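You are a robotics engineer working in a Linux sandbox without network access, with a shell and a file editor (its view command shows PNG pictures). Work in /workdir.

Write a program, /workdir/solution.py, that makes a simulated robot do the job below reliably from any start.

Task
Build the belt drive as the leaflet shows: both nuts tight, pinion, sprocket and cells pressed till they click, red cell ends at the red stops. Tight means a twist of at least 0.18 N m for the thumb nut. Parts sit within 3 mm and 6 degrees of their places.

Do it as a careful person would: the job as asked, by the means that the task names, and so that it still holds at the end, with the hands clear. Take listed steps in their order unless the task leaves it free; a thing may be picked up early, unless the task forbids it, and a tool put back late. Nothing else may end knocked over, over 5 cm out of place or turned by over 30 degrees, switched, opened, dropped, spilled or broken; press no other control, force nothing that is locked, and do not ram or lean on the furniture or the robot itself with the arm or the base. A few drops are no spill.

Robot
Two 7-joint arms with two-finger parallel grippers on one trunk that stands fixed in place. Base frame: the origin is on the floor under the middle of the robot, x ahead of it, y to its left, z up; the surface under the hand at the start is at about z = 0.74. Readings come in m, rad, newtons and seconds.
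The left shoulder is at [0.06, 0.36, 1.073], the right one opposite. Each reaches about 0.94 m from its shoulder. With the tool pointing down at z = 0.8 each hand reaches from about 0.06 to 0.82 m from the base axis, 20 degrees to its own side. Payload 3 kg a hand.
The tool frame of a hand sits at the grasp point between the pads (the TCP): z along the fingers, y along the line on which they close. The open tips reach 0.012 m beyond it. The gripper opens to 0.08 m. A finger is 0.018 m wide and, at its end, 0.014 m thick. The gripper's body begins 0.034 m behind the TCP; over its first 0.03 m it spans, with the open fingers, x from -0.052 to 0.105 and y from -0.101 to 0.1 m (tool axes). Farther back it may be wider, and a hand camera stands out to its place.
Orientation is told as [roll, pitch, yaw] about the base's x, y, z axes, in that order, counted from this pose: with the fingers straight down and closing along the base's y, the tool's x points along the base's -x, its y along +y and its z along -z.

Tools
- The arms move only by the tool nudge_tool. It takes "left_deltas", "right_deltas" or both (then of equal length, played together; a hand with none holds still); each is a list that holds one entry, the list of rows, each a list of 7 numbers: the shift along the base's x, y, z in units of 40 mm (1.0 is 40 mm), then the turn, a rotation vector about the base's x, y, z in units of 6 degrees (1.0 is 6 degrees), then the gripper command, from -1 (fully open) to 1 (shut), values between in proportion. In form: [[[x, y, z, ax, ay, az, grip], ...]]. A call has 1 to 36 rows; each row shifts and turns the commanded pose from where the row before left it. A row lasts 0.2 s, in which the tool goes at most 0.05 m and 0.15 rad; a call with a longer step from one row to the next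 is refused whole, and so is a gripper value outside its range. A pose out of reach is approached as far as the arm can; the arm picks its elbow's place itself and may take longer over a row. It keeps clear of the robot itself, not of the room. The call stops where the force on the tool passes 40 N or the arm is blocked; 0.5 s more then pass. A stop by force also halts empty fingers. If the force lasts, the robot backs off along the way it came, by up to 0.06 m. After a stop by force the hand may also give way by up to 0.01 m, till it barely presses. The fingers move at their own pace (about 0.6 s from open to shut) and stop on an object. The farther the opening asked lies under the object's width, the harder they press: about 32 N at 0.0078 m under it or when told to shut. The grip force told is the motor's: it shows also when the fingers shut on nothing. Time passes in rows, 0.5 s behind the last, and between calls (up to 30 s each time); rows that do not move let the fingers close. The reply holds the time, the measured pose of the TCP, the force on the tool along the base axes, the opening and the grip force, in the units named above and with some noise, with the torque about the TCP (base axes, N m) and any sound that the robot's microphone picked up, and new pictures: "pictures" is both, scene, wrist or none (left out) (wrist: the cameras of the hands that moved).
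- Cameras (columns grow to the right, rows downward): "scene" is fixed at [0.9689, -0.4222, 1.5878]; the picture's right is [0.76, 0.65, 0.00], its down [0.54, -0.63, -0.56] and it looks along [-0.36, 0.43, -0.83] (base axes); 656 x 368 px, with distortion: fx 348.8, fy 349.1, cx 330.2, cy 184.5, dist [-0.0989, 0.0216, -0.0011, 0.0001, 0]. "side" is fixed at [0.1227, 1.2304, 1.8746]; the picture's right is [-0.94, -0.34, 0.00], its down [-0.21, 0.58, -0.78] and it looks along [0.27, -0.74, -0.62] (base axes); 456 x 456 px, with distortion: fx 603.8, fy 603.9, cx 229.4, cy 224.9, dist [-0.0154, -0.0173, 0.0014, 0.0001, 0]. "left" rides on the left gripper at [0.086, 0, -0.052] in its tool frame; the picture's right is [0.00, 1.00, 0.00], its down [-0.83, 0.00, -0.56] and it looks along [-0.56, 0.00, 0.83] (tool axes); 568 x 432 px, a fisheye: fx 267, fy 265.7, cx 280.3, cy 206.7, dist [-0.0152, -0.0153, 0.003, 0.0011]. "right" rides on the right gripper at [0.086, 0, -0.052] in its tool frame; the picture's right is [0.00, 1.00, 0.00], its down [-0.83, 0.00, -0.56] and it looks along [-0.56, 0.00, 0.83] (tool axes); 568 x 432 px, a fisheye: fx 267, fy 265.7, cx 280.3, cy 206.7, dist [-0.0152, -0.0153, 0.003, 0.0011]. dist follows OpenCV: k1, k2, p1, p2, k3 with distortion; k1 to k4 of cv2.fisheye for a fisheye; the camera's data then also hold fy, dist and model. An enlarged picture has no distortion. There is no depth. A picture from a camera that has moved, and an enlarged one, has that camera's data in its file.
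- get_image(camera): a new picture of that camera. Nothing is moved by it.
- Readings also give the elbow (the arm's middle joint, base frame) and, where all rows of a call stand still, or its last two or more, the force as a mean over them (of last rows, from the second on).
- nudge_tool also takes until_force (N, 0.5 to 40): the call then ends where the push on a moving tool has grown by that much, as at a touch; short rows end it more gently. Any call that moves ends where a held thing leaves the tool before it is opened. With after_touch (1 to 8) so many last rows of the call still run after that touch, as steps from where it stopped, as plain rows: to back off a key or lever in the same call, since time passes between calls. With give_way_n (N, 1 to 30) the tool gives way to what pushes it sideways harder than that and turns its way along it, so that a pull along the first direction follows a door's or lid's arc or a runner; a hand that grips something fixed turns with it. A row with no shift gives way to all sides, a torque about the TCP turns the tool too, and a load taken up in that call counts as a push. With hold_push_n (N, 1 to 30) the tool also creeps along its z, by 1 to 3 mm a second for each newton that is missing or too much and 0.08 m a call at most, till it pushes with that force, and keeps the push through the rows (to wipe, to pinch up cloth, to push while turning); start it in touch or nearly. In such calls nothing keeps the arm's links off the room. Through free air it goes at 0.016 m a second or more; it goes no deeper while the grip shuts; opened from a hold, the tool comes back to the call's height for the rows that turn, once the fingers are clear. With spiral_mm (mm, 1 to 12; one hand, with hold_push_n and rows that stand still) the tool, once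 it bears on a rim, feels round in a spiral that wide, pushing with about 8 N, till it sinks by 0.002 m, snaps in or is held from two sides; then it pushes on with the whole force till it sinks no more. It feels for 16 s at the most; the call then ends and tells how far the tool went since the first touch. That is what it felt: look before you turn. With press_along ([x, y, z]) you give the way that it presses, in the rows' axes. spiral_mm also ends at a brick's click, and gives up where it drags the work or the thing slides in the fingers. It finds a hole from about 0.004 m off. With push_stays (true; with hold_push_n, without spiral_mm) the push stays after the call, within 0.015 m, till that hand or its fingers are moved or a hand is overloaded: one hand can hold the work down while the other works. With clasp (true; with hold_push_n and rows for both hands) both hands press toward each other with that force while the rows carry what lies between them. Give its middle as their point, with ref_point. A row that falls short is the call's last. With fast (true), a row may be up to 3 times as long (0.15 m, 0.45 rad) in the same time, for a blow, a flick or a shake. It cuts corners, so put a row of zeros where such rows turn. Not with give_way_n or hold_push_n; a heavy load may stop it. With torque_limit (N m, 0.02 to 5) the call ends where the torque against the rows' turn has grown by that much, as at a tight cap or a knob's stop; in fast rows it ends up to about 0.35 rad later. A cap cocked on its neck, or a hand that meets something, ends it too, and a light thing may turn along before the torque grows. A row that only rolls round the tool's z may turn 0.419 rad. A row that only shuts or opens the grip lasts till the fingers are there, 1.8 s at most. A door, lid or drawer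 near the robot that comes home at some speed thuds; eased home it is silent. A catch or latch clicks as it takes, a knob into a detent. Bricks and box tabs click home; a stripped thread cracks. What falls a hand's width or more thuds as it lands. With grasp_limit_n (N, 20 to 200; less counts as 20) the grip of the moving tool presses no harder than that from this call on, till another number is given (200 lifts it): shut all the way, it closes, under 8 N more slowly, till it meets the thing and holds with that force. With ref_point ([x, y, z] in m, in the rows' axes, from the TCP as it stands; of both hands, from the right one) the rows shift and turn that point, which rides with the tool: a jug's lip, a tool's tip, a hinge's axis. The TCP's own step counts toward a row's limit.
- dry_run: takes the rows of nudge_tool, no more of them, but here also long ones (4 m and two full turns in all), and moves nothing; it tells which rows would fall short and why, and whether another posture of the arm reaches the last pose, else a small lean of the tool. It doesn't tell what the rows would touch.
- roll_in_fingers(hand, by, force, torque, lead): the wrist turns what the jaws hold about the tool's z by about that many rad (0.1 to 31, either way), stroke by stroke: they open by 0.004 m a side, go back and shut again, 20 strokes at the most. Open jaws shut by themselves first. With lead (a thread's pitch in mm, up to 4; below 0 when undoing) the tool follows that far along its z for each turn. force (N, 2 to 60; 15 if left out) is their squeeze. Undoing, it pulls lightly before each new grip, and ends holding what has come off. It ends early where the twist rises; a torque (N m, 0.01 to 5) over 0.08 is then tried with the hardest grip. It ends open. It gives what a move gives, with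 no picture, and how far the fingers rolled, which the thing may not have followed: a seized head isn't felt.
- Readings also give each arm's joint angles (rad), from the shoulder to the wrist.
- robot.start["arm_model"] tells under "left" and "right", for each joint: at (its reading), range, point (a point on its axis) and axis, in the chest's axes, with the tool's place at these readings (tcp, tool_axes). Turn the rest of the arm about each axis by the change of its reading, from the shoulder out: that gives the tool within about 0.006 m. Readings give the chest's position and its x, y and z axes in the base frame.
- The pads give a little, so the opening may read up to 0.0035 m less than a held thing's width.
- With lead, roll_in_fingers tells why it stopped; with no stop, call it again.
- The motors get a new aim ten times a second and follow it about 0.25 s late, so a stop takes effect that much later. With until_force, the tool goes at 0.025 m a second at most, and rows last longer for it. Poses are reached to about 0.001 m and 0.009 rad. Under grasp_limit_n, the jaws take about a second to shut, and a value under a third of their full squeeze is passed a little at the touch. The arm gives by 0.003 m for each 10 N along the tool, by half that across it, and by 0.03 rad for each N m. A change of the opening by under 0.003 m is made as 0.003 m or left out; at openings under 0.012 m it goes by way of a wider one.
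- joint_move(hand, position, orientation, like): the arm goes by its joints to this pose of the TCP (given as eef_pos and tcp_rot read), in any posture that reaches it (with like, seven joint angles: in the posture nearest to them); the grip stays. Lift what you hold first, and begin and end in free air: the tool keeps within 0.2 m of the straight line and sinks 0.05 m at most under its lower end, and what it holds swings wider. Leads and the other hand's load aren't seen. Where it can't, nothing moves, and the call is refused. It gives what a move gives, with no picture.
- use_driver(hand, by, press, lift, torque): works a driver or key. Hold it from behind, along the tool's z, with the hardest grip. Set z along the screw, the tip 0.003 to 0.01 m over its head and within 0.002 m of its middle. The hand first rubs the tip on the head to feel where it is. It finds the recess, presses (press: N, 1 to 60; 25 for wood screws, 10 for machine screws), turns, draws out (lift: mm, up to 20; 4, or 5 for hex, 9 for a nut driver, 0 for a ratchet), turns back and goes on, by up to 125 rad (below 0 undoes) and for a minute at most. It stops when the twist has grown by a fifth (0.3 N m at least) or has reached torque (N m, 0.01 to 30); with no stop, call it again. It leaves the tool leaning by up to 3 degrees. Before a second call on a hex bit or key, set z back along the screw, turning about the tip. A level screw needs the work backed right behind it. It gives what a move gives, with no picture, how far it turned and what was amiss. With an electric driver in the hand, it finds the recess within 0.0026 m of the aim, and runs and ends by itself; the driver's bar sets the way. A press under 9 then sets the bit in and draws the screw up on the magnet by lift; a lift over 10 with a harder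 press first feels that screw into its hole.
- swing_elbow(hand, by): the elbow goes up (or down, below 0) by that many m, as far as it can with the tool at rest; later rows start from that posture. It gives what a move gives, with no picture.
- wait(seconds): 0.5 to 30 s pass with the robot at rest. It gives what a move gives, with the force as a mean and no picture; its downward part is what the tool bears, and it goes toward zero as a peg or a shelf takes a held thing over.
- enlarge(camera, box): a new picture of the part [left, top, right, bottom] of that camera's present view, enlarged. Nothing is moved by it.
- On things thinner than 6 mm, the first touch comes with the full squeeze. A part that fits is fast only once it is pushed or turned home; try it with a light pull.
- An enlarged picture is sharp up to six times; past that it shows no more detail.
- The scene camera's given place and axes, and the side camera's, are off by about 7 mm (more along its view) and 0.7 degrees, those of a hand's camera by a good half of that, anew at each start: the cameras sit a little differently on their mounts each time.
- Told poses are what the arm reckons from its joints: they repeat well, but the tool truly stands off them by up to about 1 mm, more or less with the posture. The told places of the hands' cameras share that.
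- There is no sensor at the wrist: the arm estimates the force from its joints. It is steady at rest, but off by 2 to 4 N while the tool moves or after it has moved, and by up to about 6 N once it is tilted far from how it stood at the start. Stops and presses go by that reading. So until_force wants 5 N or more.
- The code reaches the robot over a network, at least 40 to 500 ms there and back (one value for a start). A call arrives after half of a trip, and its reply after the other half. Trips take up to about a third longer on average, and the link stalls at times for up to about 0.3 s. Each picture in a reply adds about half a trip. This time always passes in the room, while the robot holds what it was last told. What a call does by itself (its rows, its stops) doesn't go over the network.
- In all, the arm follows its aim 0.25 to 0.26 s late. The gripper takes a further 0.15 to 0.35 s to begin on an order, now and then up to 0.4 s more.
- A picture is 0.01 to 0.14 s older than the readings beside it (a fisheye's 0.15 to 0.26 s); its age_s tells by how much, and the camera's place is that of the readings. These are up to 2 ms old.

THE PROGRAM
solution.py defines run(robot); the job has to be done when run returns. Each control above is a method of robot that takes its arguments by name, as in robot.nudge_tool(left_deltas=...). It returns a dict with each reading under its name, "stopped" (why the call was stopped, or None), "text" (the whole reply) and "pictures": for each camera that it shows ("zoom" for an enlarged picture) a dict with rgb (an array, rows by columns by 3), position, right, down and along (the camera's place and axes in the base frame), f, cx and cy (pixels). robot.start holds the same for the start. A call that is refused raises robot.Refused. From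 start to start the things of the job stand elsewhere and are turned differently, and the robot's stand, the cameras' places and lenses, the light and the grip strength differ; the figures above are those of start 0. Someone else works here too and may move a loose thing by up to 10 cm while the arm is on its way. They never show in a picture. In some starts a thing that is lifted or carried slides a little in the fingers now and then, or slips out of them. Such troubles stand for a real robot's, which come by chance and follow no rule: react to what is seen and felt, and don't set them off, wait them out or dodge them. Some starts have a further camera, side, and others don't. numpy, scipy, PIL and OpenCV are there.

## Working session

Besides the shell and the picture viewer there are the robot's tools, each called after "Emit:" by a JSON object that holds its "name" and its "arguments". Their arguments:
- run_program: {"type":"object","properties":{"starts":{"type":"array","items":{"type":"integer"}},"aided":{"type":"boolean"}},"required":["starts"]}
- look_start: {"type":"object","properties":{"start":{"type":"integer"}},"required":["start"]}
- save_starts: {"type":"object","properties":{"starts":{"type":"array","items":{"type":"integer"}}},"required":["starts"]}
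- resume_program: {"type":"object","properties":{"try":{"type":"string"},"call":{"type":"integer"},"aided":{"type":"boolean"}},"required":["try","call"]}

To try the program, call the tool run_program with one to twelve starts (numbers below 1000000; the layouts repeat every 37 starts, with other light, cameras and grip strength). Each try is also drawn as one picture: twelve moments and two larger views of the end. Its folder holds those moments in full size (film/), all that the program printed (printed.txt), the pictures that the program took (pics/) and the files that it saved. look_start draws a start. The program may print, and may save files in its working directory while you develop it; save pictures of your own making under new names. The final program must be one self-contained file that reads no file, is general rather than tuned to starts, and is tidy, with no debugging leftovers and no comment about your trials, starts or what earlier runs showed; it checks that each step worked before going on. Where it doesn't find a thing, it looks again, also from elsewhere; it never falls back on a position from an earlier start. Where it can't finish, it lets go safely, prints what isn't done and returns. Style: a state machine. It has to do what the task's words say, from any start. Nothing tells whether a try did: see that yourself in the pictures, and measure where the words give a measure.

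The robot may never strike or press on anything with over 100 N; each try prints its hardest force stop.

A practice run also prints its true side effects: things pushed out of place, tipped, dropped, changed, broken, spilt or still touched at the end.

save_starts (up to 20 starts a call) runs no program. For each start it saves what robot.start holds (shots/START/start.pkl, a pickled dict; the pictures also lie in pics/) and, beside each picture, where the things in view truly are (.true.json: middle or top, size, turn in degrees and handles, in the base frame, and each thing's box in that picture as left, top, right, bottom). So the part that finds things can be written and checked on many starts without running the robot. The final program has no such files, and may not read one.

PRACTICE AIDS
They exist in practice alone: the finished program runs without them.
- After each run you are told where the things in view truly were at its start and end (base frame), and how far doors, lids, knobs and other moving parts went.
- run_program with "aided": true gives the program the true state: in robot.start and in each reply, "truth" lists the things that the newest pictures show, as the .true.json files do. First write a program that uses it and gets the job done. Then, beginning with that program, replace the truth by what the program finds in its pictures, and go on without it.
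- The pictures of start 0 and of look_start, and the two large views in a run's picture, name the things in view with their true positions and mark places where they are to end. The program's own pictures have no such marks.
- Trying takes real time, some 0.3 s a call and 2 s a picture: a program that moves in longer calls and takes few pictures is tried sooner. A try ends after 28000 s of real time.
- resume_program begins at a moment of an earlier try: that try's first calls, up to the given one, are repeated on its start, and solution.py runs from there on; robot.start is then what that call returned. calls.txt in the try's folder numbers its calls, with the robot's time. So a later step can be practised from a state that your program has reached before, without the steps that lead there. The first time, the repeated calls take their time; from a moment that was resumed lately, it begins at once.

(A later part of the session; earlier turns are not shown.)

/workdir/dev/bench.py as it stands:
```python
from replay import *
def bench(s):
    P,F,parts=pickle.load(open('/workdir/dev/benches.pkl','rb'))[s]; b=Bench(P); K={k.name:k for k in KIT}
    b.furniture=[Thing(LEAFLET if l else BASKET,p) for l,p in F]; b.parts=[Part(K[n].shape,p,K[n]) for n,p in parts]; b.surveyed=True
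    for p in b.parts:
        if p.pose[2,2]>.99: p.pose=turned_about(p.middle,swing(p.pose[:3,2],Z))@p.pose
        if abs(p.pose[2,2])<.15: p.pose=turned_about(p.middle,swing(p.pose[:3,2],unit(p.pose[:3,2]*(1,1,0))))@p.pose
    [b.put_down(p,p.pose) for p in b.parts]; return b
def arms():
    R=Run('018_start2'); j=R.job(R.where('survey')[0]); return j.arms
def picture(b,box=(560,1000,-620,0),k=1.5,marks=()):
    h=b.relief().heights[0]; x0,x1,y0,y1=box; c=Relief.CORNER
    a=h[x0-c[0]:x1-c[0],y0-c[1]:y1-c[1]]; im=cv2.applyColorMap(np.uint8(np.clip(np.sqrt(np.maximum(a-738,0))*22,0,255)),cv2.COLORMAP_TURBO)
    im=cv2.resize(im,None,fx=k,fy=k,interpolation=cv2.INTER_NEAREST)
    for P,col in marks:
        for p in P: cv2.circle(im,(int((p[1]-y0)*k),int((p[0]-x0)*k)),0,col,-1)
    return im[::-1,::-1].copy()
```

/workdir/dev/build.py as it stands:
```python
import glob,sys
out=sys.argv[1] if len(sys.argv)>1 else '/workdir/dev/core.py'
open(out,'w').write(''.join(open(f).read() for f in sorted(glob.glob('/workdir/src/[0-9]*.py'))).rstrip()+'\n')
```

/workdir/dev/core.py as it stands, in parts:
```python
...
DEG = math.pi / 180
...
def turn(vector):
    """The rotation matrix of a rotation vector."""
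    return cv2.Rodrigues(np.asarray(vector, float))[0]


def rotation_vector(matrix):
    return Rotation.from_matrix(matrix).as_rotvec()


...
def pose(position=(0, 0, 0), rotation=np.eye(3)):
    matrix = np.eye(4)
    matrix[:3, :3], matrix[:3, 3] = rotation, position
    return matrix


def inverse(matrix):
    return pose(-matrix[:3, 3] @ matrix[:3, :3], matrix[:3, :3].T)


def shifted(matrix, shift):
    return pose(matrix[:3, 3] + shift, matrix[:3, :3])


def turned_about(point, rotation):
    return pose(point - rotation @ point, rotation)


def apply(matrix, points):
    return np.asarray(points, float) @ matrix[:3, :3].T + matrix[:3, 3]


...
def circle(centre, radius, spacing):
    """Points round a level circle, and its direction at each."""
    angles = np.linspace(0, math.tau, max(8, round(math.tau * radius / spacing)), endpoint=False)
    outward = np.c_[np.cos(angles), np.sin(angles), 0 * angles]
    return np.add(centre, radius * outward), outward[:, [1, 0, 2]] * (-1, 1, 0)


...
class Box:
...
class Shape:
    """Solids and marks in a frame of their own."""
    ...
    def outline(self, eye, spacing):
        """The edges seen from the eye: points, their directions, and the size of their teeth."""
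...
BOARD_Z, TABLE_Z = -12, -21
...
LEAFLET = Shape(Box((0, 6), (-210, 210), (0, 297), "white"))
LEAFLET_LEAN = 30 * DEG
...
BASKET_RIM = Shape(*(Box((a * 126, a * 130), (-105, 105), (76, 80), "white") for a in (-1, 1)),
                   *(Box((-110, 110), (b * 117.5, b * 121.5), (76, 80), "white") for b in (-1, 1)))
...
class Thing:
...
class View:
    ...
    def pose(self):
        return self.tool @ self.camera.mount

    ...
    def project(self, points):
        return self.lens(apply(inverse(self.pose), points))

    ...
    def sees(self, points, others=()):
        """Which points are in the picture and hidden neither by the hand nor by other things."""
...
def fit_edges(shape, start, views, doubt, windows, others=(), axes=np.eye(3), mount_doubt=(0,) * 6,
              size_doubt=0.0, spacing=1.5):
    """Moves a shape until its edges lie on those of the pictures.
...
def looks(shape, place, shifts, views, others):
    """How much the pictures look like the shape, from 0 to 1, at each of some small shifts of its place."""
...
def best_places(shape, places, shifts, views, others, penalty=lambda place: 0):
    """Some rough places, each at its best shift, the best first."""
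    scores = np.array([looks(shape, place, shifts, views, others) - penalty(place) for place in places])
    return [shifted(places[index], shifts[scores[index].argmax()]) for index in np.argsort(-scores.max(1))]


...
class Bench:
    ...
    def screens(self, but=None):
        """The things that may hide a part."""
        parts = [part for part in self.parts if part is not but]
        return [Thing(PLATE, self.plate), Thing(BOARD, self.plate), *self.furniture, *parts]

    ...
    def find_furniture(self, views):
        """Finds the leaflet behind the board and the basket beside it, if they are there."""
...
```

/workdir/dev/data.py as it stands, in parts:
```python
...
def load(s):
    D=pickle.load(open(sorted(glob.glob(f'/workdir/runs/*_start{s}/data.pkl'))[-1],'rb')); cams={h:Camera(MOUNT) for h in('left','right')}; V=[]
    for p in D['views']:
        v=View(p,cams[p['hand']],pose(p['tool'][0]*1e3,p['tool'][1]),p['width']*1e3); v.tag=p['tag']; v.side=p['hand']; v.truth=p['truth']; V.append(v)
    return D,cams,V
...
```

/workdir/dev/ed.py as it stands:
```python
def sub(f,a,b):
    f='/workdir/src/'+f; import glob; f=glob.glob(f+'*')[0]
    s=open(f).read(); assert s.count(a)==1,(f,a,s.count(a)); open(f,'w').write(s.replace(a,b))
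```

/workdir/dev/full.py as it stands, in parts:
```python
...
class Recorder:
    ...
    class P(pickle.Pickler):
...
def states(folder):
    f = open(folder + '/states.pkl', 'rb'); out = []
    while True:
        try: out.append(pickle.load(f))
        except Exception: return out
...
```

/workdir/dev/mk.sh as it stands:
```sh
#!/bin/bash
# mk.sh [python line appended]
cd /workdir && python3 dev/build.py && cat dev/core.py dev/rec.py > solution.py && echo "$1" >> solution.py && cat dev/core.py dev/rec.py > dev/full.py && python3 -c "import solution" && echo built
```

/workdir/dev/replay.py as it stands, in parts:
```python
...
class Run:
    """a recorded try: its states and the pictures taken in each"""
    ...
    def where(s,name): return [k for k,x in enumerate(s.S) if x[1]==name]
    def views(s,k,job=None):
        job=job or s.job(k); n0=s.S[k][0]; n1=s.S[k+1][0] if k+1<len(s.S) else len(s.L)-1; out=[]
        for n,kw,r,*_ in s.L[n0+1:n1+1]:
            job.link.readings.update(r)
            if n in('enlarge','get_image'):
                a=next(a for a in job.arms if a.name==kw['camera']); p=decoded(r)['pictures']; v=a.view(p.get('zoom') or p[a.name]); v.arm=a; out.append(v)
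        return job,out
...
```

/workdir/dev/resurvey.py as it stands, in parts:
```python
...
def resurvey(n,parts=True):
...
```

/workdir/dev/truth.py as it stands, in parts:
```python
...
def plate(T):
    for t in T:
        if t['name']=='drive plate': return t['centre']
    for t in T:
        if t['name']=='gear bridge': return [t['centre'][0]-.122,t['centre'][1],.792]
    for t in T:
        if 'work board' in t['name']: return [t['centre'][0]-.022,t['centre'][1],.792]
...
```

```bash
cd /workdir/dev && cat > t_leaf.py <<'E'
from bench import *
import glob
def runs():
    out={}
    for f in sorted(glob.glob('/workdir/runs/*/states.pkl')):
        n=f.split('/')[-2]
        if n[:3] in('018','019','020','021'): out[int(n.split('start')[1])%37]=n
    return out
if __name__=='__main__':
  print(runs())
  L2=Shape(Box((0,6),(-210,210),(0,297),'white'))
  L3=Shape(Box((0,6),(-210,210),(0,297),'white'),Box((-.1,0),(-203,203),(7,290),'white'))
  for run in sys.argv[1:]:
    R=Run(run); k=R.where('survey')[0]
    job=R.job(k+1); _,V=R.views(k,job); b=job.bench; Lf=b.furniture[0]; P=inverse(b.plate)
    def sh(T): T=P@T; return F_(T[:2,3])+'%.1f'%(rotation_vector(T[:3,:3]@turn(-Y*30*DEG))[2]/DEG)
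    W=[v for v in V if v.fisheye is not None]
    for S,vs in ((L2,V),(L3,V),(L3,W)):
        t0=time.process_time(); out=[]
        for dx,dy,yaw in ((0,0,0),(5,6,0),(-5,-6,0),(0,0,2),(0,0,-2)):
            st=b.plate@pose((P@Lf.pose)[:3,3]*(1,1,0)+(dx,dy,-16.3),turn(Z*yaw*DEG)@turn(Y*30*DEG))
            f=fit_edges(S,st,vs,(8,8,0,0,0,.05),(8,8,5,3,2,1),b.screens()[:2],spacing=6); out.append(sh(f.pose)+' %.2f'%f.support)
        print(run,sh(Lf.pose),'->',' | '.join(out),'%.1fs'%(time.process_time()-t0),flush=True)
E
python3 t_leaf.py 019_start1 020_start114 020_start118 020_start121 020_start122
```

```text
{0: '018_start0', 19: '018_start19', 2: '018_start2', 32: '018_start32', 1: '019_start1', 14: '020_start125', 16: '019_start16', 17: '019_start17', 21: '020_start132', 24: '019_start24', 29: '021_start140', 4: '019_start4', 5: '019_start5', 8: '019_start8', 9: '019_start9', 3: '020_start114', 6: '020_start117', 7: '020_start118', 10: '020_start121', 11: '020_start122', 12: '020_start123', 13: '020_start124', 18: '020_start129', 20: '020_start131', 22: '020_start133', 25: '021_start136', 26: '021_start137', 27: '021_start138', 31: '021_start142', 33: '021_start144', 34: '021_start145', 36: '021_start147'}
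019_start1 (211.7,-41.3)-1.5 -> (214.2,-41.5)-0.5 0.58 | (214.4,-40.4)-0.3 0.63 | (214.0,-43.2)-0.3 0.62 | (214.3,-40.5)-0.2 0.64 | (214.1,-42.2)-0.6 0.60 3.4s
019_start1 (211.7,-41.3)-1.5 -> (207.0,-43.8)-0.2 0.39 | (215.2,-37.3)-0.2 0.53 | (206.2,-44.2)-0.5 0.45 | (212.8,-40.6)0.8 0.43 | (212.8,-41.7)-1.6 0.46 4.1s
019_start1 (211.7,-41.3)-1.5 -> (211.5,-43.1)-2.1 0.47 | (215.8,-37.6)0.1 0.53 | (205.5,-43.8)-0.7 0.52 | (213.5,-39.9)1.6 0.42 | (210.9,-43.0)-2.3 0.47 1.7s
020_start114 (228.7,37.2)-1.1 -> (224.3,31.1)-0.6 0.49 | (224.4,34.8)-0.7 0.46 | (223.9,22.9)-0.6 0.71 | (224.3,33.5)-0.5 0.50 | (224.0,23.2)-0.7 0.69 2.3s
020_start114 (228.7,37.2)-1.1 -> (226.5,29.7)-0.1 0.43 | (228.7,33.3)-0.9 0.38 | (224.4,30.0)-0.5 0.42 | (226.4,29.5)0.1 0.43 | (226.3,29.8)-0.2 0.42 3.2s
020_start114 (228.7,37.2)-1.1 -> (227.5,29.7)-0.3 0.46 | (228.8,39.9)-0.8 0.34 | (227.4,29.6)-0.2 0.46 | (227.4,29.6)-0.1 0.46 | (227.6,29.7)-0.3 0.47 1.8s
020_start118 (221.2,-36.7)-0.7 -> (221.0,-26.0)-1.0 0.79 | (221.0,-26.0)-1.0 0.79 | (218.6,-32.7)0.4 0.49 | (221.0,-26.0)-1.0 0.79 | (221.0,-26.0)-1.0 0.79 2.5s
020_start118 (221.2,-36.7)-0.7 -> (222.1,-33.8)-1.0 0.60 | (222.0,-26.2)-0.9 0.69 | (211.8,-31.0)-1.0 0.41 | (220.9,-31.0)0.2 0.44 | (222.2,-33.8)-1.0 0.61 3.5s
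020_start118 (221.2,-36.7)-0.7 -> (221.8,-33.7)-1.0 0.53 | (221.6,-26.2)-0.9 0.64 | (216.6,-34.9)0.7 0.42 | (217.9,-35.0)0.8 0.40 | (221.8,-33.7)-1.0 0.53 2.1s
020_start121 (209.7,-84.2)2.5 -> (209.8,-89.4)0.7 0.42 | (210.4,-83.6)1.3 0.45 | (204.4,-99.2)4.4 0.81 | (209.1,-84.1)1.8 0.42 | (209.8,-89.1)0.5 0.42 2.5s
020_start121 (209.7,-84.2)2.5 -> (207.4,-84.5)0.1 0.33 | (210.3,-83.8)0.5 0.35 | (201.6,-91.7)2.5 0.44 | (204.4,-92.1)4.4 0.63 | (208.3,-87.5)-0.3 0.35 4.0s
020_start121 (209.7,-84.2)2.5 -> (208.5,-87.5)0.1 0.35 | (211.0,-83.7)1.5 0.39 | (201.3,-91.8)2.2 0.44 | (209.0,-88.9)2.6 0.38 | (209.4,-88.6)-0.4 0.33 2.9s
020_start122 (211.9,-1.9)-0.2 -> (209.8,-0.3)-0.1 0.54 | (209.8,-0.3)-0.1 0.54 | (209.8,-0.3)-0.1 0.54 | (209.8,-0.3)-0.1 0.54 | (209.8,-0.3)-0.1 0.54 4.0s
020_start122 (211.9,-1.9)-0.2 -> (210.6,-0.3)-0.1 0.49 | (210.7,1.6)-0.2 0.41 | (204.5,-6.0)0.9 0.35 | (208.1,-1.9)1.7 0.37 | (208.9,-0.4)-0.8 0.43 5.5s
020_start122 (211.9,-1.9)-0.2 -> (211.0,-0.4)-0.1 0.51 | (211.1,-0.4)-0.1 0.52 | (211.3,-8.2)0.2 0.48 | (211.4,-0.6)0.1 0.51 | (211.0,-0.4)-0.1 0.51 2.8s
```

```bash
cd /workdir/dev && cat > t_leaf2.py <<'E'
from t_leaf import *
for run in sys.argv[1:]:
    R=Run(run); k=R.where('survey')[0]
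    job=R.job(k+1); _,V=R.views(k,job); b=job.bench; Lf=b.furniture[0]; P=inverse(b.plate)
    def sh(T): T=P@T; return F_(T[:2,3])+'%.1f'%(rotation_vector(T[:3,:3]@turn(-Y*30*DEG))[2]/DEG)
    W=[v for v in V if v.fisheye is not None]; W4=[W[i] for i in (1,2,6,7)]
    for vs in (W,W4):
        t0=time.process_time(); out=[]; place=shifted(Lf.pose,.7*Z)
        for rnd in range(3):
            mid=apply(place,LEAFLET.middle)
            f=max((fit_edges(LEAFLET,shifted(turned_about(mid,turn(Z*yaw*DEG))@place,dy*Y),vs,(8,8,0,0,0,.05),(6,4,2,1),spacing=10) for dy,yaw in itertools.product((0,-7,7),(0,-2,2))),key=lambda f:f.support)
            place=f.pose; out.append(sh(f.pose)+' %.2f'%f.support)
        print(run,sh(Lf.pose),'->',' | '.join(out),'%.1fs'%(time.process_time()-t0),flush=True)
E
python3 t_leaf2.py 019_start1 020_start114 020_start118 020_start121 020_start122 018_start0 & python3 t_leaf2.py 019_start5 019_start9 019_start16 019_start24 020_start132 021_start138 > /tmp/o2; wait; cat /tmp/o2
```

```text
019_start1 (211.7,-41.3)-1.5 -> (214.7,-32.1)-0.6 0.59 | (215.0,-40.6)-0.3 0.60 | (215.2,-40.6)-0.1 0.60 3.8s
019_start1 (211.7,-41.3)-1.5 -> (214.4,-40.5)-0.1 0.62 | (214.2,-40.6)-0.2 0.65 | (214.1,-40.6)-0.3 0.65 0.9s
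020_start114 (228.7,37.2)-1.1 -> (225.2,22.9)-0.5 0.61 | (224.5,22.8)-0.3 0.65 | (224.5,22.8)-0.3 0.64 3.5s
020_start114 (228.7,37.2)-1.1 -> (227.3,22.2)-1.1 0.72 | (227.4,22.2)-1.1 0.73 | (227.4,22.2)-1.1 0.73 1.0s
020_start118 (221.2,-36.7)-0.7 -> (220.5,-26.0)-1.1 0.86 | (220.5,-26.0)-1.1 0.87 | (220.5,-26.0)-1.1 0.87 3.3s
020_start118 (221.2,-36.7)-0.7 -> (220.2,-26.0)-0.9 0.79 | (220.2,-26.0)-0.9 0.79 | (220.2,-26.0)-0.9 0.79 0.9s
020_start121 (209.7,-84.2)2.5 -> (204.2,-99.4)4.4 0.87 | (204.2,-99.4)4.4 0.87 | (204.2,-99.4)4.4 0.87 3.2s
020_start121 (209.7,-84.2)2.5 -> (204.2,-98.8)4.5 0.96 | (204.2,-98.8)4.5 0.96 | (204.2,-98.8)4.5 0.96 0.9s
020_start122 (211.9,-1.9)-0.2 -> (210.1,-0.8)-0.0 0.60 | (210.1,-0.9)-0.0 0.60 | (210.0,-0.8)-0.0 0.60 3.1s
020_start122 (211.9,-1.9)-0.2 -> (211.7,-2.0)-0.1 0.72 | (211.7,-2.0)-0.1 0.72 | (211.7,-2.1)-0.1 0.72 0.8s
018_start0 (227.2,-48.4)0.2 -> (227.1,-48.4)0.6 0.86 | (227.1,-48.4)0.6 0.86 | (227.1,-48.4)0.6 0.86 3.5s
018_start0 (227.2,-48.4)0.2 -> (227.2,-48.6)0.8 0.90 | (227.2,-48.5)0.8 0.90 | (227.2,-48.5)0.8 0.90 1.0s
019_start5 (214.0,-0.3)-0.4 -> (213.1,0.1)-0.3 0.83 | (213.1,-0.0)-0.3 0.82 | (213.1,-0.1)-0.3 0.82 4.0s
019_start5 (214.0,-0.3)-0.4 -> (213.5,-0.4)-0.4 0.76 | (213.5,-0.4)-0.4 0.76 | (213.5,-0.4)-0.4 0.76 1.2s
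019_start9 (202.6,-120.7)-1.1 -> (202.1,-119.8)-1.3 0.88 | (202.1,-119.8)-1.3 0.88 | (202.1,-119.8)-1.3 0.88 3.5s
019_start9 (202.6,-120.7)-1.1 -> (202.0,-120.6)-1.1 0.93 | (202.0,-120.6)-1.1 0.94 | (202.0,-120.6)-1.1 0.94 0.8s
019_start16 (218.4,-30.4)-1.1 -> (217.7,-30.5)-1.1 0.93 | (217.7,-30.5)-1.1 0.93 | (217.7,-30.5)-1.1 0.93 3.7s
019_start16 (218.4,-30.4)-1.1 -> (217.8,-30.4)-1.1 0.91 | (217.8,-30.4)-1.1 0.91 | (217.8,-30.4)-1.1 0.91 0.9s
019_start24 (220.5,0.9)-1.6 -> (220.0,0.8)-1.5 0.86 | (220.0,0.8)-1.5 0.86 | (220.0,0.8)-1.5 0.86 4.0s
019_start24 (220.5,0.9)-1.6 -> (219.8,0.9)-1.6 0.82 | (219.8,0.9)-1.6 0.82 | (219.8,0.9)-1.6 0.82 0.8s
020_start132 (200.8,121.1)-0.5 -> (199.7,120.9)-0.4 0.69 | (199.7,120.9)-0.4 0.69 | (199.7,120.9)-0.4 0.69 3.2s
020_start132 (200.8,121.1)-0.5 -> (201.9,121.4)-1.1 0.74 | (202.0,121.5)-1.1 0.75 | (202.1,121.5)-1.2 0.75 0.8s
021_start138 (212.0,-14.7)0.7 -> (210.9,-14.7)1.2 0.76 | (210.9,-14.7)1.2 0.76 | (210.9,-14.7)1.2 0.76 3.9s
021_start138 (212.0,-14.7)0.7 -> (211.0,-14.7)1.0 0.70 | (211.0,-14.7)1.0 0.70 | (211.0,-14.7)1.0 0.70 1.2s
```

```bash
cd /workdir/dev && cat ed.py && python3 - <<'E'
from ed import sub
sub('55_bench','''        leaflets = [pose((x, y, TABLE_Z + 4), lean)''','''        leaflets = [pose((x, y, LEAFLET_Z), lean)''')
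sub('55_bench','''            start = best_places(shape, [self.plate @ place for place in places], shifts, views, ())[0]
            fit = max((fit_edges(shape, shifted(start, nudge * Y), views, (8, 8, 0, 0, 0, 0.08), (10, 8, 5, 3, 2), spacing=6)
                       for nudge in (0, -6, 6)), key=lambda found: found.support)
            if looks(shape, fit.pose, np.zeros((1, 3)), views, ())[0] > 0.2:
                self.furniture.append(Thing(whole, fit.pose))
''','''            place = best_places(shape, [self.plate @ place for place in places], shifts, views, ())[0]
            for _ in range(4):
                starts = [shifted(turned_about(apply(place, shape.middle), turn(Z * yaw * DEG)) @ place, nudge * Y)
                          for yaw, nudge in itertools.product((0, -2, 2), (0, -7, 7))]
                fits = [fit_edges(shape, start, views, (8, 8, 0, 0, 0, 0.05), (6, 4, 2, 1), spacing=10) for start in starts]
                place = max(fits, key=lambda fit: fit.support).pose
            if looks(shape, place, np.zeros((1, 3)), views, ())[0] > 0.2:
                self.furniture.append(Thing(whole, place))
''')
sub('20_kit','LEAFLET_LEAN = 30 * DEG','LEAFLET_Z, LEAFLET_LEAN = TABLE_Z + 4.7, 30 * DEG')
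E
./mk.sh; cat > refurnish.py <<'E'
from t_leaf import *
B=pickle.load(open('benches.pkl','rb')); out={}
for lay,run in list(runs().items())[int(sys.argv[1])::2]:
    R,j,b,V,d=__import__('resurvey').resurvey(run,False); P=inverse(b.plate)
    def sh(T): T=P@T; return F_(T[:2,3])+'%.1f'%(math.atan2(-T[0,1],T[1,1])/DEG)
    old=B[lay]; out[lay]=[(t.shape is LEAFLET,old[0]@P@t.pose) for t in b.furniture]
    print(lay,run,[sh(b.plate@inverse(old[0])@p) for l,p in old[1]],'->',[sh(t.pose) for t in b.furniture],flush=True)
pickle.dump(out,open('/tmp/furn%s.pkl'%sys.argv[1],'wb'))
E
python3 refurnish.py 0 > /tmp/o1 & python3 refurnish.py 1 > /tmp/o2; wait; cat /tmp/o1 /tmp/o2
```

```text
def sub(f,a,b):
    f='/workdir/src/'+f; import glob; f=glob.glob(f+'*')[0]
    s=open(f).read(); assert s.count(a)==1,(f,a,s.count(a)); open(f,'w').write(s.replace(a,b))
built
0 018_start0 ['(224.1,-48.8)-1.3', '(121.0,-493.0)-0.0'] -> ['(227.3,-48.7)0.8', '(119.8,-493.6)-0.1']
2 018_start2 ['(226.0,104.5)0.9', '(121.0,-493.0)-0.0'] -> ['(225.3,104.5)0.9', '(120.6,-493.3)-0.0']
1 019_start1 ['(209.9,-41.4)-1.7', '(121.0,-493.0)-0.0'] -> ['(213.6,-40.5)0.4', '(122.2,-493.6)0.4']
16 019_start16 ['(218.4,-30.4)-1.0', '(121.0,-493.0)0.0'] -> ['(217.8,-30.3)-1.0', '(120.9,-493.7)-0.1']
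21 020_start132 ['(200.9,121.1)-0.5', '(121.0,-493.0)0.0'] -> ['(201.8,121.4)-1.0', '(120.4,-494.0)-0.1']
29 021_start140 ['(213.5,-100.0)-4.6', '(121.0,-493.0)0.0'] -> ['(212.7,-100.0)-4.6', '(121.2,-492.7)0.0']
5 019_start5 ['(213.6,-0.3)-0.5', '(121.0,-493.0)0.0'] -> ['(213.1,-0.3)-0.4', '(121.1,-494.1)-0.2']
9 019_start9 ['(202.6,-120.8)-1.0', '(121.0,-493.0)-0.0'] -> ['(202.0,-120.7)-1.1', '(120.4,-494.2)-0.2']
6 020_start117 ['(216.3,-12.6)0.2', '(121.0,-493.0)-0.0'] -> ['(215.6,-12.9)0.3', '(122.1,-492.0)0.2']
10 020_start121 ['(204.7,-98.8)4.5', '(121.0,-493.0)-0.0'] -> ['(204.2,-98.8)4.5', '(121.2,-492.8)0.3']
12 020_start123 ['(203.2,-2.6)-1.0', '(121.0,-493.0)0.0'] -> ['(202.6,-2.5)-1.0', '(121.7,-493.5)-0.2']
18 020_start129 ['(225.9,13.7)1.7', '(121.0,-493.0)0.0'] -> ['(225.3,13.5)1.7', '(120.8,-492.9)0.1']
22 020_start133 ['(208.5,-76.9)-3.0', '(121.0,-493.0)0.0'] -> ['(207.8,-77.0)-3.0', '(119.9,-494.1)0.0']
26 021_start137 ['(225.4,-11.8)1.5', '(121.0,-493.0)0.0'] -> ['(224.8,-11.9)1.4', '(121.8,-493.4)-0.1']
31 021_start142 ['(218.1,7.0)-0.4', '(121.0,-493.0)0.0'] -> ['(217.4,6.8)-0.3', '(119.4,-493.8)-0.0']
34 021_start145 ['(199.9,-68.3)3.9', '(121.0,-493.0)0.0'] -> ['(199.3,-68.4)3.9', '(120.4,-493.4)0.3']
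19 018_start19 ['(220.2,-22.4)-0.4', '(121.0,-493.0)0.0'] -> ['(219.5,-22.1)-0.4', '(120.8,-494.0)0.1']
32 018_start32 ['(219.8,-11.3)0.7', '(121.0,-493.0)0.0'] -> ['(218.7,-12.1)0.5', '(125.5,-500.4)0.3']
14 020_start125 ['(203.4,32.2)5.2', '(121.0,-493.0)0.0'] -> ['(202.7,32.5)5.3', '(122.3,-488.6)0.3']
17 019_start17 ['(217.0,-7.2)0.3', '(121.0,-493.0)-0.0'] -> ['(216.4,-7.3)0.3', '(120.5,-493.0)0.1']
24 019_start24 ['(220.5,0.8)-1.7', '(121.0,-493.0)-0.0'] -> ['(219.6,0.9)-1.6', '(120.1,-494.1)0.3']
4 019_start4 ['(217.3,2.1)0.0', '(121.0,-493.0)0.0'] -> ['(216.8,2.1)0.1', '(120.9,-488.8)0.1']
8 019_start8 ['(215.1,5.7)0.6', '(121.0,-493.0)0.0'] -> ['(214.6,5.6)0.7', '(120.2,-493.3)-0.1']
3 020_start114 ['(228.2,34.7)-0.9', '(121.0,-493.0)-0.0'] -> ['(227.1,21.8)-0.9', '(121.1,-489.5)0.2']
7 020_start118 ['(221.1,-26.0)-0.9', '(121.0,-493.0)-0.0'] -> ['(220.5,-26.0)-0.9', '(120.3,-493.5)-0.0']
11 020_start122 ['(212.3,-1.6)-0.2', '(121.0,-493.0)-0.0'] -> ['(211.7,-2.2)-0.2', '(120.6,-494.5)-0.2']
13 020_start124 ['(226.7,92.7)-0.8', '(121.0,-493.0)-0.0'] -> ['(225.6,84.2)-0.9', '(120.7,-493.9)0.2']
20 020_start131 ['(218.8,17.8)-0.1', '(121.0,-493.0)-0.0'] -> ['(218.1,17.9)-0.0', '(120.5,-493.6)-0.1']
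25 021_start136 ['(213.4,15.4)-0.1', '(121.0,-493.0)0.0'] -> ['(212.9,15.3)-0.1', '(121.4,-493.3)0.0']
27 021_start138 ['(213.5,-14.5)1.3', '(121.0,-493.0)0.0'] -> ['(212.9,-14.8)1.3', '(121.1,-493.7)0.5']
33 021_start144 ['(207.6,-10.7)-0.7', '(121.0,-493.0)-0.0'] -> ['(207.0,-10.7)-0.7', '(120.1,-494.0)0.1']
36 021_start147 ['(198.1,-3.1)0.2', '(121.0,-493.0)0.0'] -> ['(197.6,-3.2)0.3', '(120.9,-493.0)0.1']
```

```bash
cd /workdir/dev && python3 - <<'E'
import pickle
B=pickle.load(open('benches.pkl','rb'))
for k in '01':
    for lay,F in pickle.load(open('/tmp/furn%s.pkl'%k,'rb')).items():
        B[lay]=(B[lay][0],[F[0],B[lay][1][1]],B[lay][2])
pickle.dump(B,open('benches.pkl','wb'))
E
cat > t_f.py <<'E'
from t_leaf import *
for run in sys.argv[1:]:
    R,j,b,V,d=__import__('resurvey').resurvey(run,False); P=inverse(b.plate)
    def sh(T): T=P@T; return F_(T[:2,3])+'%.1f'%(math.atan2(-T[0,1],T[1,1])/DEG)
    for idx in ((1,2,6,7),(1,2,3,6,7,8),range(10)):
        b.furniture=[]; t0=time.process_time(); b.find_furniture([V[i] for i in idx])
        print(run,len(idx),[sh(t.pose) for t in b.furniture],'%.1fs'%(time.process_time()-t0),flush=True)
E
python3 t_f.py 018_start32 020_start125 019_start1 > /tmp/o1 & python3 t_f.py 019_start4 020_start114 020_start124 > /tmp/o2; wait; cat /tmp/o1 /tmp/o2
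```

```text
018_start32 4 ['(218.7,-12.1)0.5', '(125.5,-500.4)0.3'] 5.4s
018_start32 6 ['(218.8,-12.1)0.3', '(125.2,-499.4)-0.1'] 10.5s
018_start32 10 ['(219.5,-12.6)0.5', '(125.6,-498.6)0.3'] 15.9s
020_start125 4 ['(202.7,32.5)5.3', '(122.3,-488.6)0.3'] 6.0s
020_start125 6 ['(203.4,33.0)5.4', '(126.1,-493.1)0.1'] 8.0s
020_start125 10 ['(204.0,32.4)5.5', '(126.1,-497.7)0.1'] 15.0s
019_start1 4 ['(213.6,-40.5)0.4', '(122.2,-493.6)0.4'] 4.9s
019_start1 6 ['(213.3,-41.2)0.6', '(125.5,-493.5)0.5'] 7.6s
019_start1 10 ['(215.1,-40.4)0.3', '(125.6,-497.9)0.8'] 14.4s
019_start4 4 ['(216.8,2.1)0.1', '(120.9,-488.8)0.1'] 5.3s
019_start4 6 ['(217.2,2.4)0.2', '(125.0,-493.4)-0.0'] 8.4s
019_start4 10 ['(217.4,2.2)0.4', '(125.1,-498.3)-0.0'] 17.0s
020_start114 4 ['(227.1,21.8)-0.9', '(121.1,-489.5)0.2'] 6.2s
020_start114 6 ['(226.1,22.6)-1.1', '(125.1,-493.7)-0.0'] 8.3s
020_start114 10 ['(225.2,22.8)-0.4', '(125.2,-493.9)0.0'] 15.7s
020_start124 4 ['(225.6,84.2)-0.9', '(120.7,-493.9)0.2'] 4.8s
020_start124 6 ['(226.2,83.6)-0.8', '(120.7,-493.9)0.2'] 7.4s
020_start124 10 ['(226.1,83.3)-0.7', '(120.8,-494.1)0.1'] 14.4s
```

```bash
cd /workdir/dev && python3 - <<'E'
from bench import *
R=Run('020_start125'); k=R.where('survey')[0]
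job=R.job(k+1); _,V=R.views(k,job); b=job.bench; W=[v for v in V if v.fisheye is not None]
T=b.plate@pose((121,-493.5,-21)); ims=[]
for v in W[5:9]:
    K=3; im=cv2.resize(v.rgb[:,:,::-1],None,fx=K,fy=K,interpolation=cv2.INTER_CUBIC)
    P,_,_=BASKET_RIM.outline(apply(inverse(T),v.eye),12); P=apply(T,P); P=P[v.sees(P)]; px=v.project(P)
    for a in px: cv2.circle(im,tuple(np.int32((a+.5)*K)),1,(255,0,255),-1)
    ims.append(im[150:1050,:900] if px[:,0].mean()<284 else im[150:1050,-900:])
cv2.imwrite('/tmp/a.png',np.vstack([np.hstack(ims[:2]),np.hstack(ims[2:])]))
E
```

```text
(no output)
```

View /tmp/a.png

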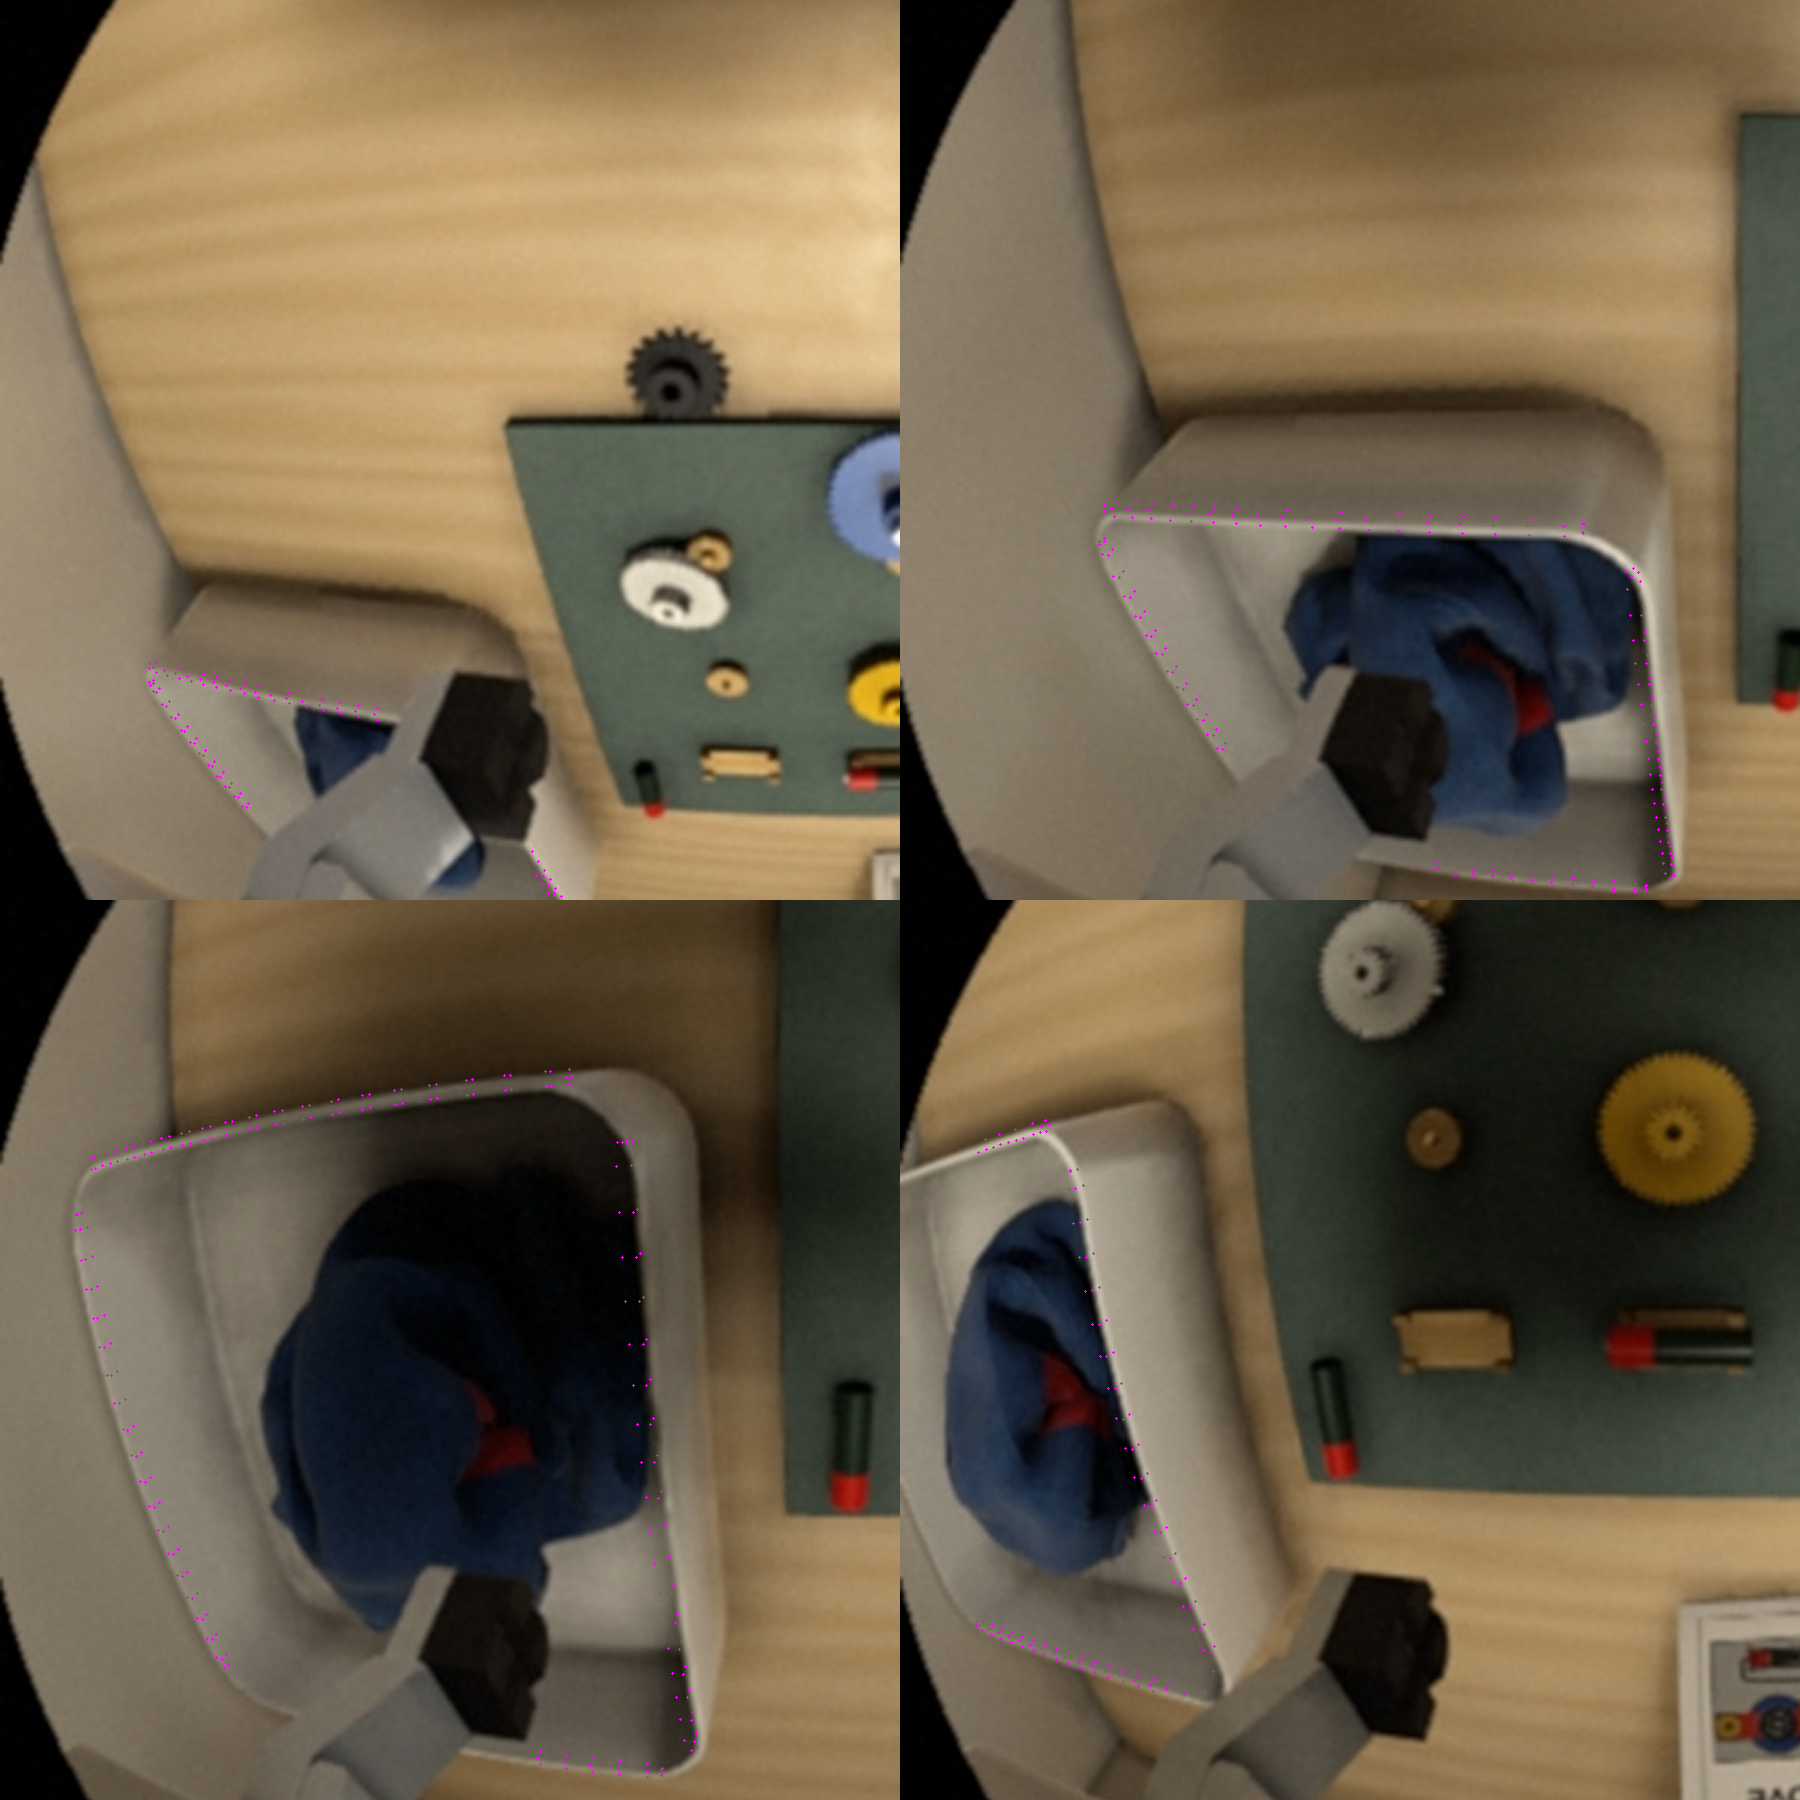

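```bash
cd /workdir/dev && cat > t_f2.py <<'E'
from t_leaf import *
def rim(hx,hy,h,t): return Shape(*(Box((a*(hx-t),a*hx),(-100,100),(h-.5,h),"white") for a in (-1,1)),*(Box((-100,100),(b*(hy-t),b*hy),(h-.5,h),"white") for b in (-1,1)))
for run in sys.argv[1:]:
    R,j,b,V,d=__import__('resurvey').resurvey(run,False); P=inverse(b.plate); W=V[5:9]; out=[]
    for hx,hy,h in itertools.product((122,125,128),(122,125,128),(77,80,83)):
        f=fit_edges(rim(hx,hy,h,3),b.plate@pose((124,-493,-21)),W,(8,8,0,0,0,.02),(4,3,2,1),spacing=8); out.append((round(f.support,2),hx,hy,h,F_((P@f.pose)[:2,3])))
    print(run,sorted(out)[::-1][:5],flush=True)
    S=rim(125,125,80,3)
    for idx in ((1,2,6,7),(5,6,7,8)):
      print('  ',[(F_((P@f.pose)[:2,3]),round(f.support,2)) for f in [fit_edges(S,b.plate@pose((124+dx,-493+dy,-21)),[V[i] for i in idx],(8,8,0,0,0,.05),(6,4,2,1),spacing=10) for dx,dy in ((0,0),(6,6),(-6,-6),(6,-6))]])
E
python3 t_f2.py 018_start32 020_start125 019_start1 > /tmp/o1 & python3 t_f2.py 019_start4 020_start114 020_start124 > /tmp/o2; wait; cat /tmp/o1 /tmp/o2
```

```text
018_start32 [(0.57, 128, 128, 80, '(123.6,-495.8)'), (0.53, 128, 125, 83, '(122.9,-492.4)'), (0.51, 125, 128, 80, '(120.5,-495.8)'), (0.49, 128, 125, 80, '(123.6,-493.2)'), (0.49, 128, 122, 83, '(121.5,-492.0)')]
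   [('(120.5,-493.0)', 0.47), ('(131.5,-490.0)', 0.19), ('(117.4,-496.0)', 0.58), ('(131.4,-496.0)', 0.46)]
   [('(120.5,-496.1)', 0.53), ('(131.9,-493.1)', 0.4), ('(117.4,-496.2)', 0.56), ('(131.6,-496.2)', 0.46)]
020_start125 [(0.52, 128, 128, 77, '(124.0,-496.9)'), (0.52, 128, 125, 83, '(123.3,-492.3)'), (0.49, 128, 125, 80, '(123.0,-494.9)'), (0.48, 128, 128, 80, '(124.0,-495.4)'), (0.48, 125, 125, 83, '(120.8,-492.3)')]
   [('(121.0,-493.3)', 0.39), ('(129.9,-492.9)', 0.33), ('(117.7,-495.9)', 0.59), ('(129.9,-496.0)', 0.4)]
   [('(121.1,-496.0)', 0.49), ('(131.6,-493.3)', 0.36), ('(117.8,-496.2)', 0.52), ('(131.1,-496.1)', 0.45)]
019_start1 [(0.53, 128, 125, 80, '(124.1,-493.7)'), (0.5, 128, 122, 83, '(121.7,-492.7)'), (0.47, 128, 125, 83, '(123.2,-492.7)'), (0.46, 128, 122, 80, '(124.1,-493.8)'), (0.46, 125, 125, 80, '(121.1,-493.7)')]
   [('(121.1,-493.7)', 0.47), ('(128.8,-487.6)', 0.18), ('(117.5,-496.3)', 0.5), ('(129.9,-496.4)', 0.37)]
   [('(121.0,-493.8)', 0.46), ('(131.9,-493.0)', 0.37), ('(117.5,-496.3)', 0.5), ('(131.2,-496.4)', 0.4)]
019_start4 [(0.53, 128, 125, 83, '(122.8,-492.6)'), (0.5, 128, 128, 80, '(123.1,-495.9)'), (0.5, 128, 125, 80, '(123.1,-493.6)'), (0.49, 128, 122, 83, '(122.9,-492.7)'), (0.46, 122, 125, 83, '(126.6,-492.6)')]
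   [('(120.2,-493.4)', 0.46), ('(130.2,-488.2)', 0.2), ('(116.8,-496.3)', 0.52), ('(131.2,-496.3)', 0.41)]
   [('(120.1,-493.7)', 0.42), ('(130.2,-489.4)', 0.19), ('(116.9,-496.4)', 0.52), ('(131.4,-496.4)', 0.45)]
020_start114 [(0.54, 128, 128, 80, '(123.0,-496.4)'), (0.54, 128, 125, 83, '(122.7,-493.2)'), (0.53, 128, 125, 80, '(123.0,-494.2)'), (0.52, 128, 128, 77, '(123.1,-497.7)'), (0.48, 125, 125, 83, '(125.8,-493.2)')]
   [('(120.1,-494.1)', 0.42), ('(132.0,-487.9)', 0.18), ('(116.9,-497.1)', 0.56), ('(130.7,-496.9)', 0.4)]
   [('(120.1,-495.0)', 0.39), ('(130.5,-489.2)', 0.19), ('(117.0,-496.9)', 0.55), ('(130.3,-496.7)', 0.44)]
020_start124 [(0.5, 128, 122, 83, '(121.1,-492.4)'), (0.44, 128, 125, 83, '(121.4,-493.1)'), (0.42, 125, 122, 83, '(125.0,-492.5)'), (0.42, 122, 122, 83, '(126.3,-492.4)'), (0.4, 128, 125, 80, '(122.9,-494.3)')]
   [('(119.7,-493.7)', 0.46), ('(129.5,-493.5)', 0.41), ('(119.7,-496.2)', 0.45), ('(129.4,-495.9)', 0.37)]
   [('(119.8,-496.1)', 0.42), ('(129.9,-493.8)', 0.36), ('(119.8,-496.4)', 0.45), ('(129.8,-496.2)', 0.4)]
```

```bash
cd /workdir/dev && sed -i 's/itertools.product((122,125,128),(122,125,128),(77,80,83))/itertools.product((130,132,134),(126,128,130,132),(78,80,82))/; s/S=rim(125,125,80,3)/S=rim(132,128,80,3)/; s/124+dx,-493+dy/124+dx,-496+dy/' t_f2.py; python3 t_f2.py 018_start32 020_start125 019_start1 > /tmp/o1 & python3 t_f2.py 019_start4 020_start114 020_start124 > /tmp/o2; wait; cat /tmp/o1 /tmp/o2
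```

```text
018_start32 [(0.65, 132, 128, 80, '(124.4,-495.8)'), (0.64, 132, 126, 80, '(124.4,-494.1)'), (0.64, 130, 128, 80, '(122.5,-495.8)'), (0.63, 130, 126, 80, '(122.5,-494.1)'), (0.58, 132, 126, 82, '(122.9,-493.3)')]
   [('(124.4,-495.7)', 0.64), ('(126.0,-492.4)', 0.41), ('(123.1,-497.6)', 0.48), ('(127.4,-498.7)', 0.4)]
   [('(124.4,-495.8)', 0.64), ('(126.0,-494.7)', 0.5), ('(123.6,-497.9)', 0.5), ('(126.3,-498.0)', 0.44)]
020_start125 [(0.63, 132, 126, 80, '(124.8,-494.2)'), (0.59, 132, 128, 80, '(124.8,-495.4)'), (0.58, 134, 126, 80, '(123.2,-494.1)'), (0.58, 130, 126, 80, '(122.9,-494.2)'), (0.56, 134, 128, 78, '(126.7,-496.4)')]
   [('(124.7,-495.5)', 0.61), ('(126.7,-493.1)', 0.4), ('(122.7,-497.7)', 0.32), ('(126.9,-497.9)', 0.34)]
   [('(124.8,-495.7)', 0.58), ('(126.5,-494.3)', 0.46), ('(122.3,-498.1)', 0.36), ('(126.4,-497.7)', 0.41)]
019_start1 [(0.62, 132, 126, 80, '(124.2,-494.5)'), (0.62, 130, 126, 80, '(123.4,-494.5)'), (0.59, 134, 126, 80, '(126.0,-494.5)'), (0.58, 132, 128, 78, '(125.4,-497.0)'), (0.57, 132, 126, 78, '(125.4,-495.5)')]
   [('(124.3,-496.4)', 0.5), ('(125.6,-490.6)', 0.36), ('(123.0,-498.1)', 0.4), ('(127.0,-498.4)', 0.33)]
   [('(124.3,-496.4)', 0.52), ('(125.8,-492.1)', 0.47), ('(124.3,-498.4)', 0.45), ('(127.0,-499.3)', 0.42)]
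019_start4 [(0.65, 132, 126, 80, '(123.9,-494.5)'), (0.63, 130, 126, 80, '(125.1,-494.5)'), (0.58, 132, 128, 80, '(123.9,-496.1)'), (0.57, 134, 128, 78, '(126.2,-496.7)'), (0.57, 130, 126, 82, '(122.0,-493.6)')]
   [('(123.8,-496.1)', 0.57), ('(126.8,-490.6)', 0.37), ('(123.1,-497.9)', 0.41), ('(127.1,-499.3)', 0.43)]
   [('(123.9,-496.2)', 0.57), ('(125.6,-492.1)', 0.4), ('(123.2,-498.2)', 0.43), ('(126.9,-499.4)', 0.45)]
020_start114 [(0.6, 132, 126, 80, '(123.9,-495.1)'), (0.59, 130, 126, 82, '(122.0,-494.4)'), (0.58, 134, 126, 80, '(125.9,-495.1)'), (0.58, 132, 128, 80, '(123.9,-496.5)'), (0.57, 134, 128, 80, '(125.9,-496.5)')]
   [('(123.9,-496.6)', 0.58), ('(125.8,-493.0)', 0.39), ('(122.5,-498.3)', 0.4), ('(127.1,-499.7)', 0.42)]
   [('(123.9,-496.6)', 0.57), ('(125.4,-493.8)', 0.46), ('(122.6,-498.3)', 0.46), ('(127.0,-499.3)', 0.39)]
020_start124 [(0.55, 132, 126, 80, '(123.2,-494.7)'), (0.5, 130, 126, 80, '(124.7,-494.8)'), (0.49, 134, 126, 80, '(124.8,-494.6)'), (0.48, 134, 128, 78, '(125.5,-496.8)'), (0.47, 132, 128, 78, '(124.0,-496.9)')]
   [('(123.0,-496.3)', 0.5), ('(126.6,-492.2)', 0.38), ('(123.0,-499.3)', 0.52), ('(126.5,-499.4)', 0.38)]
   [('(123.2,-496.7)', 0.47), ('(126.5,-492.4)', 0.36), ('(123.1,-499.4)', 0.51), ('(126.4,-499.5)', 0.42)]
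```

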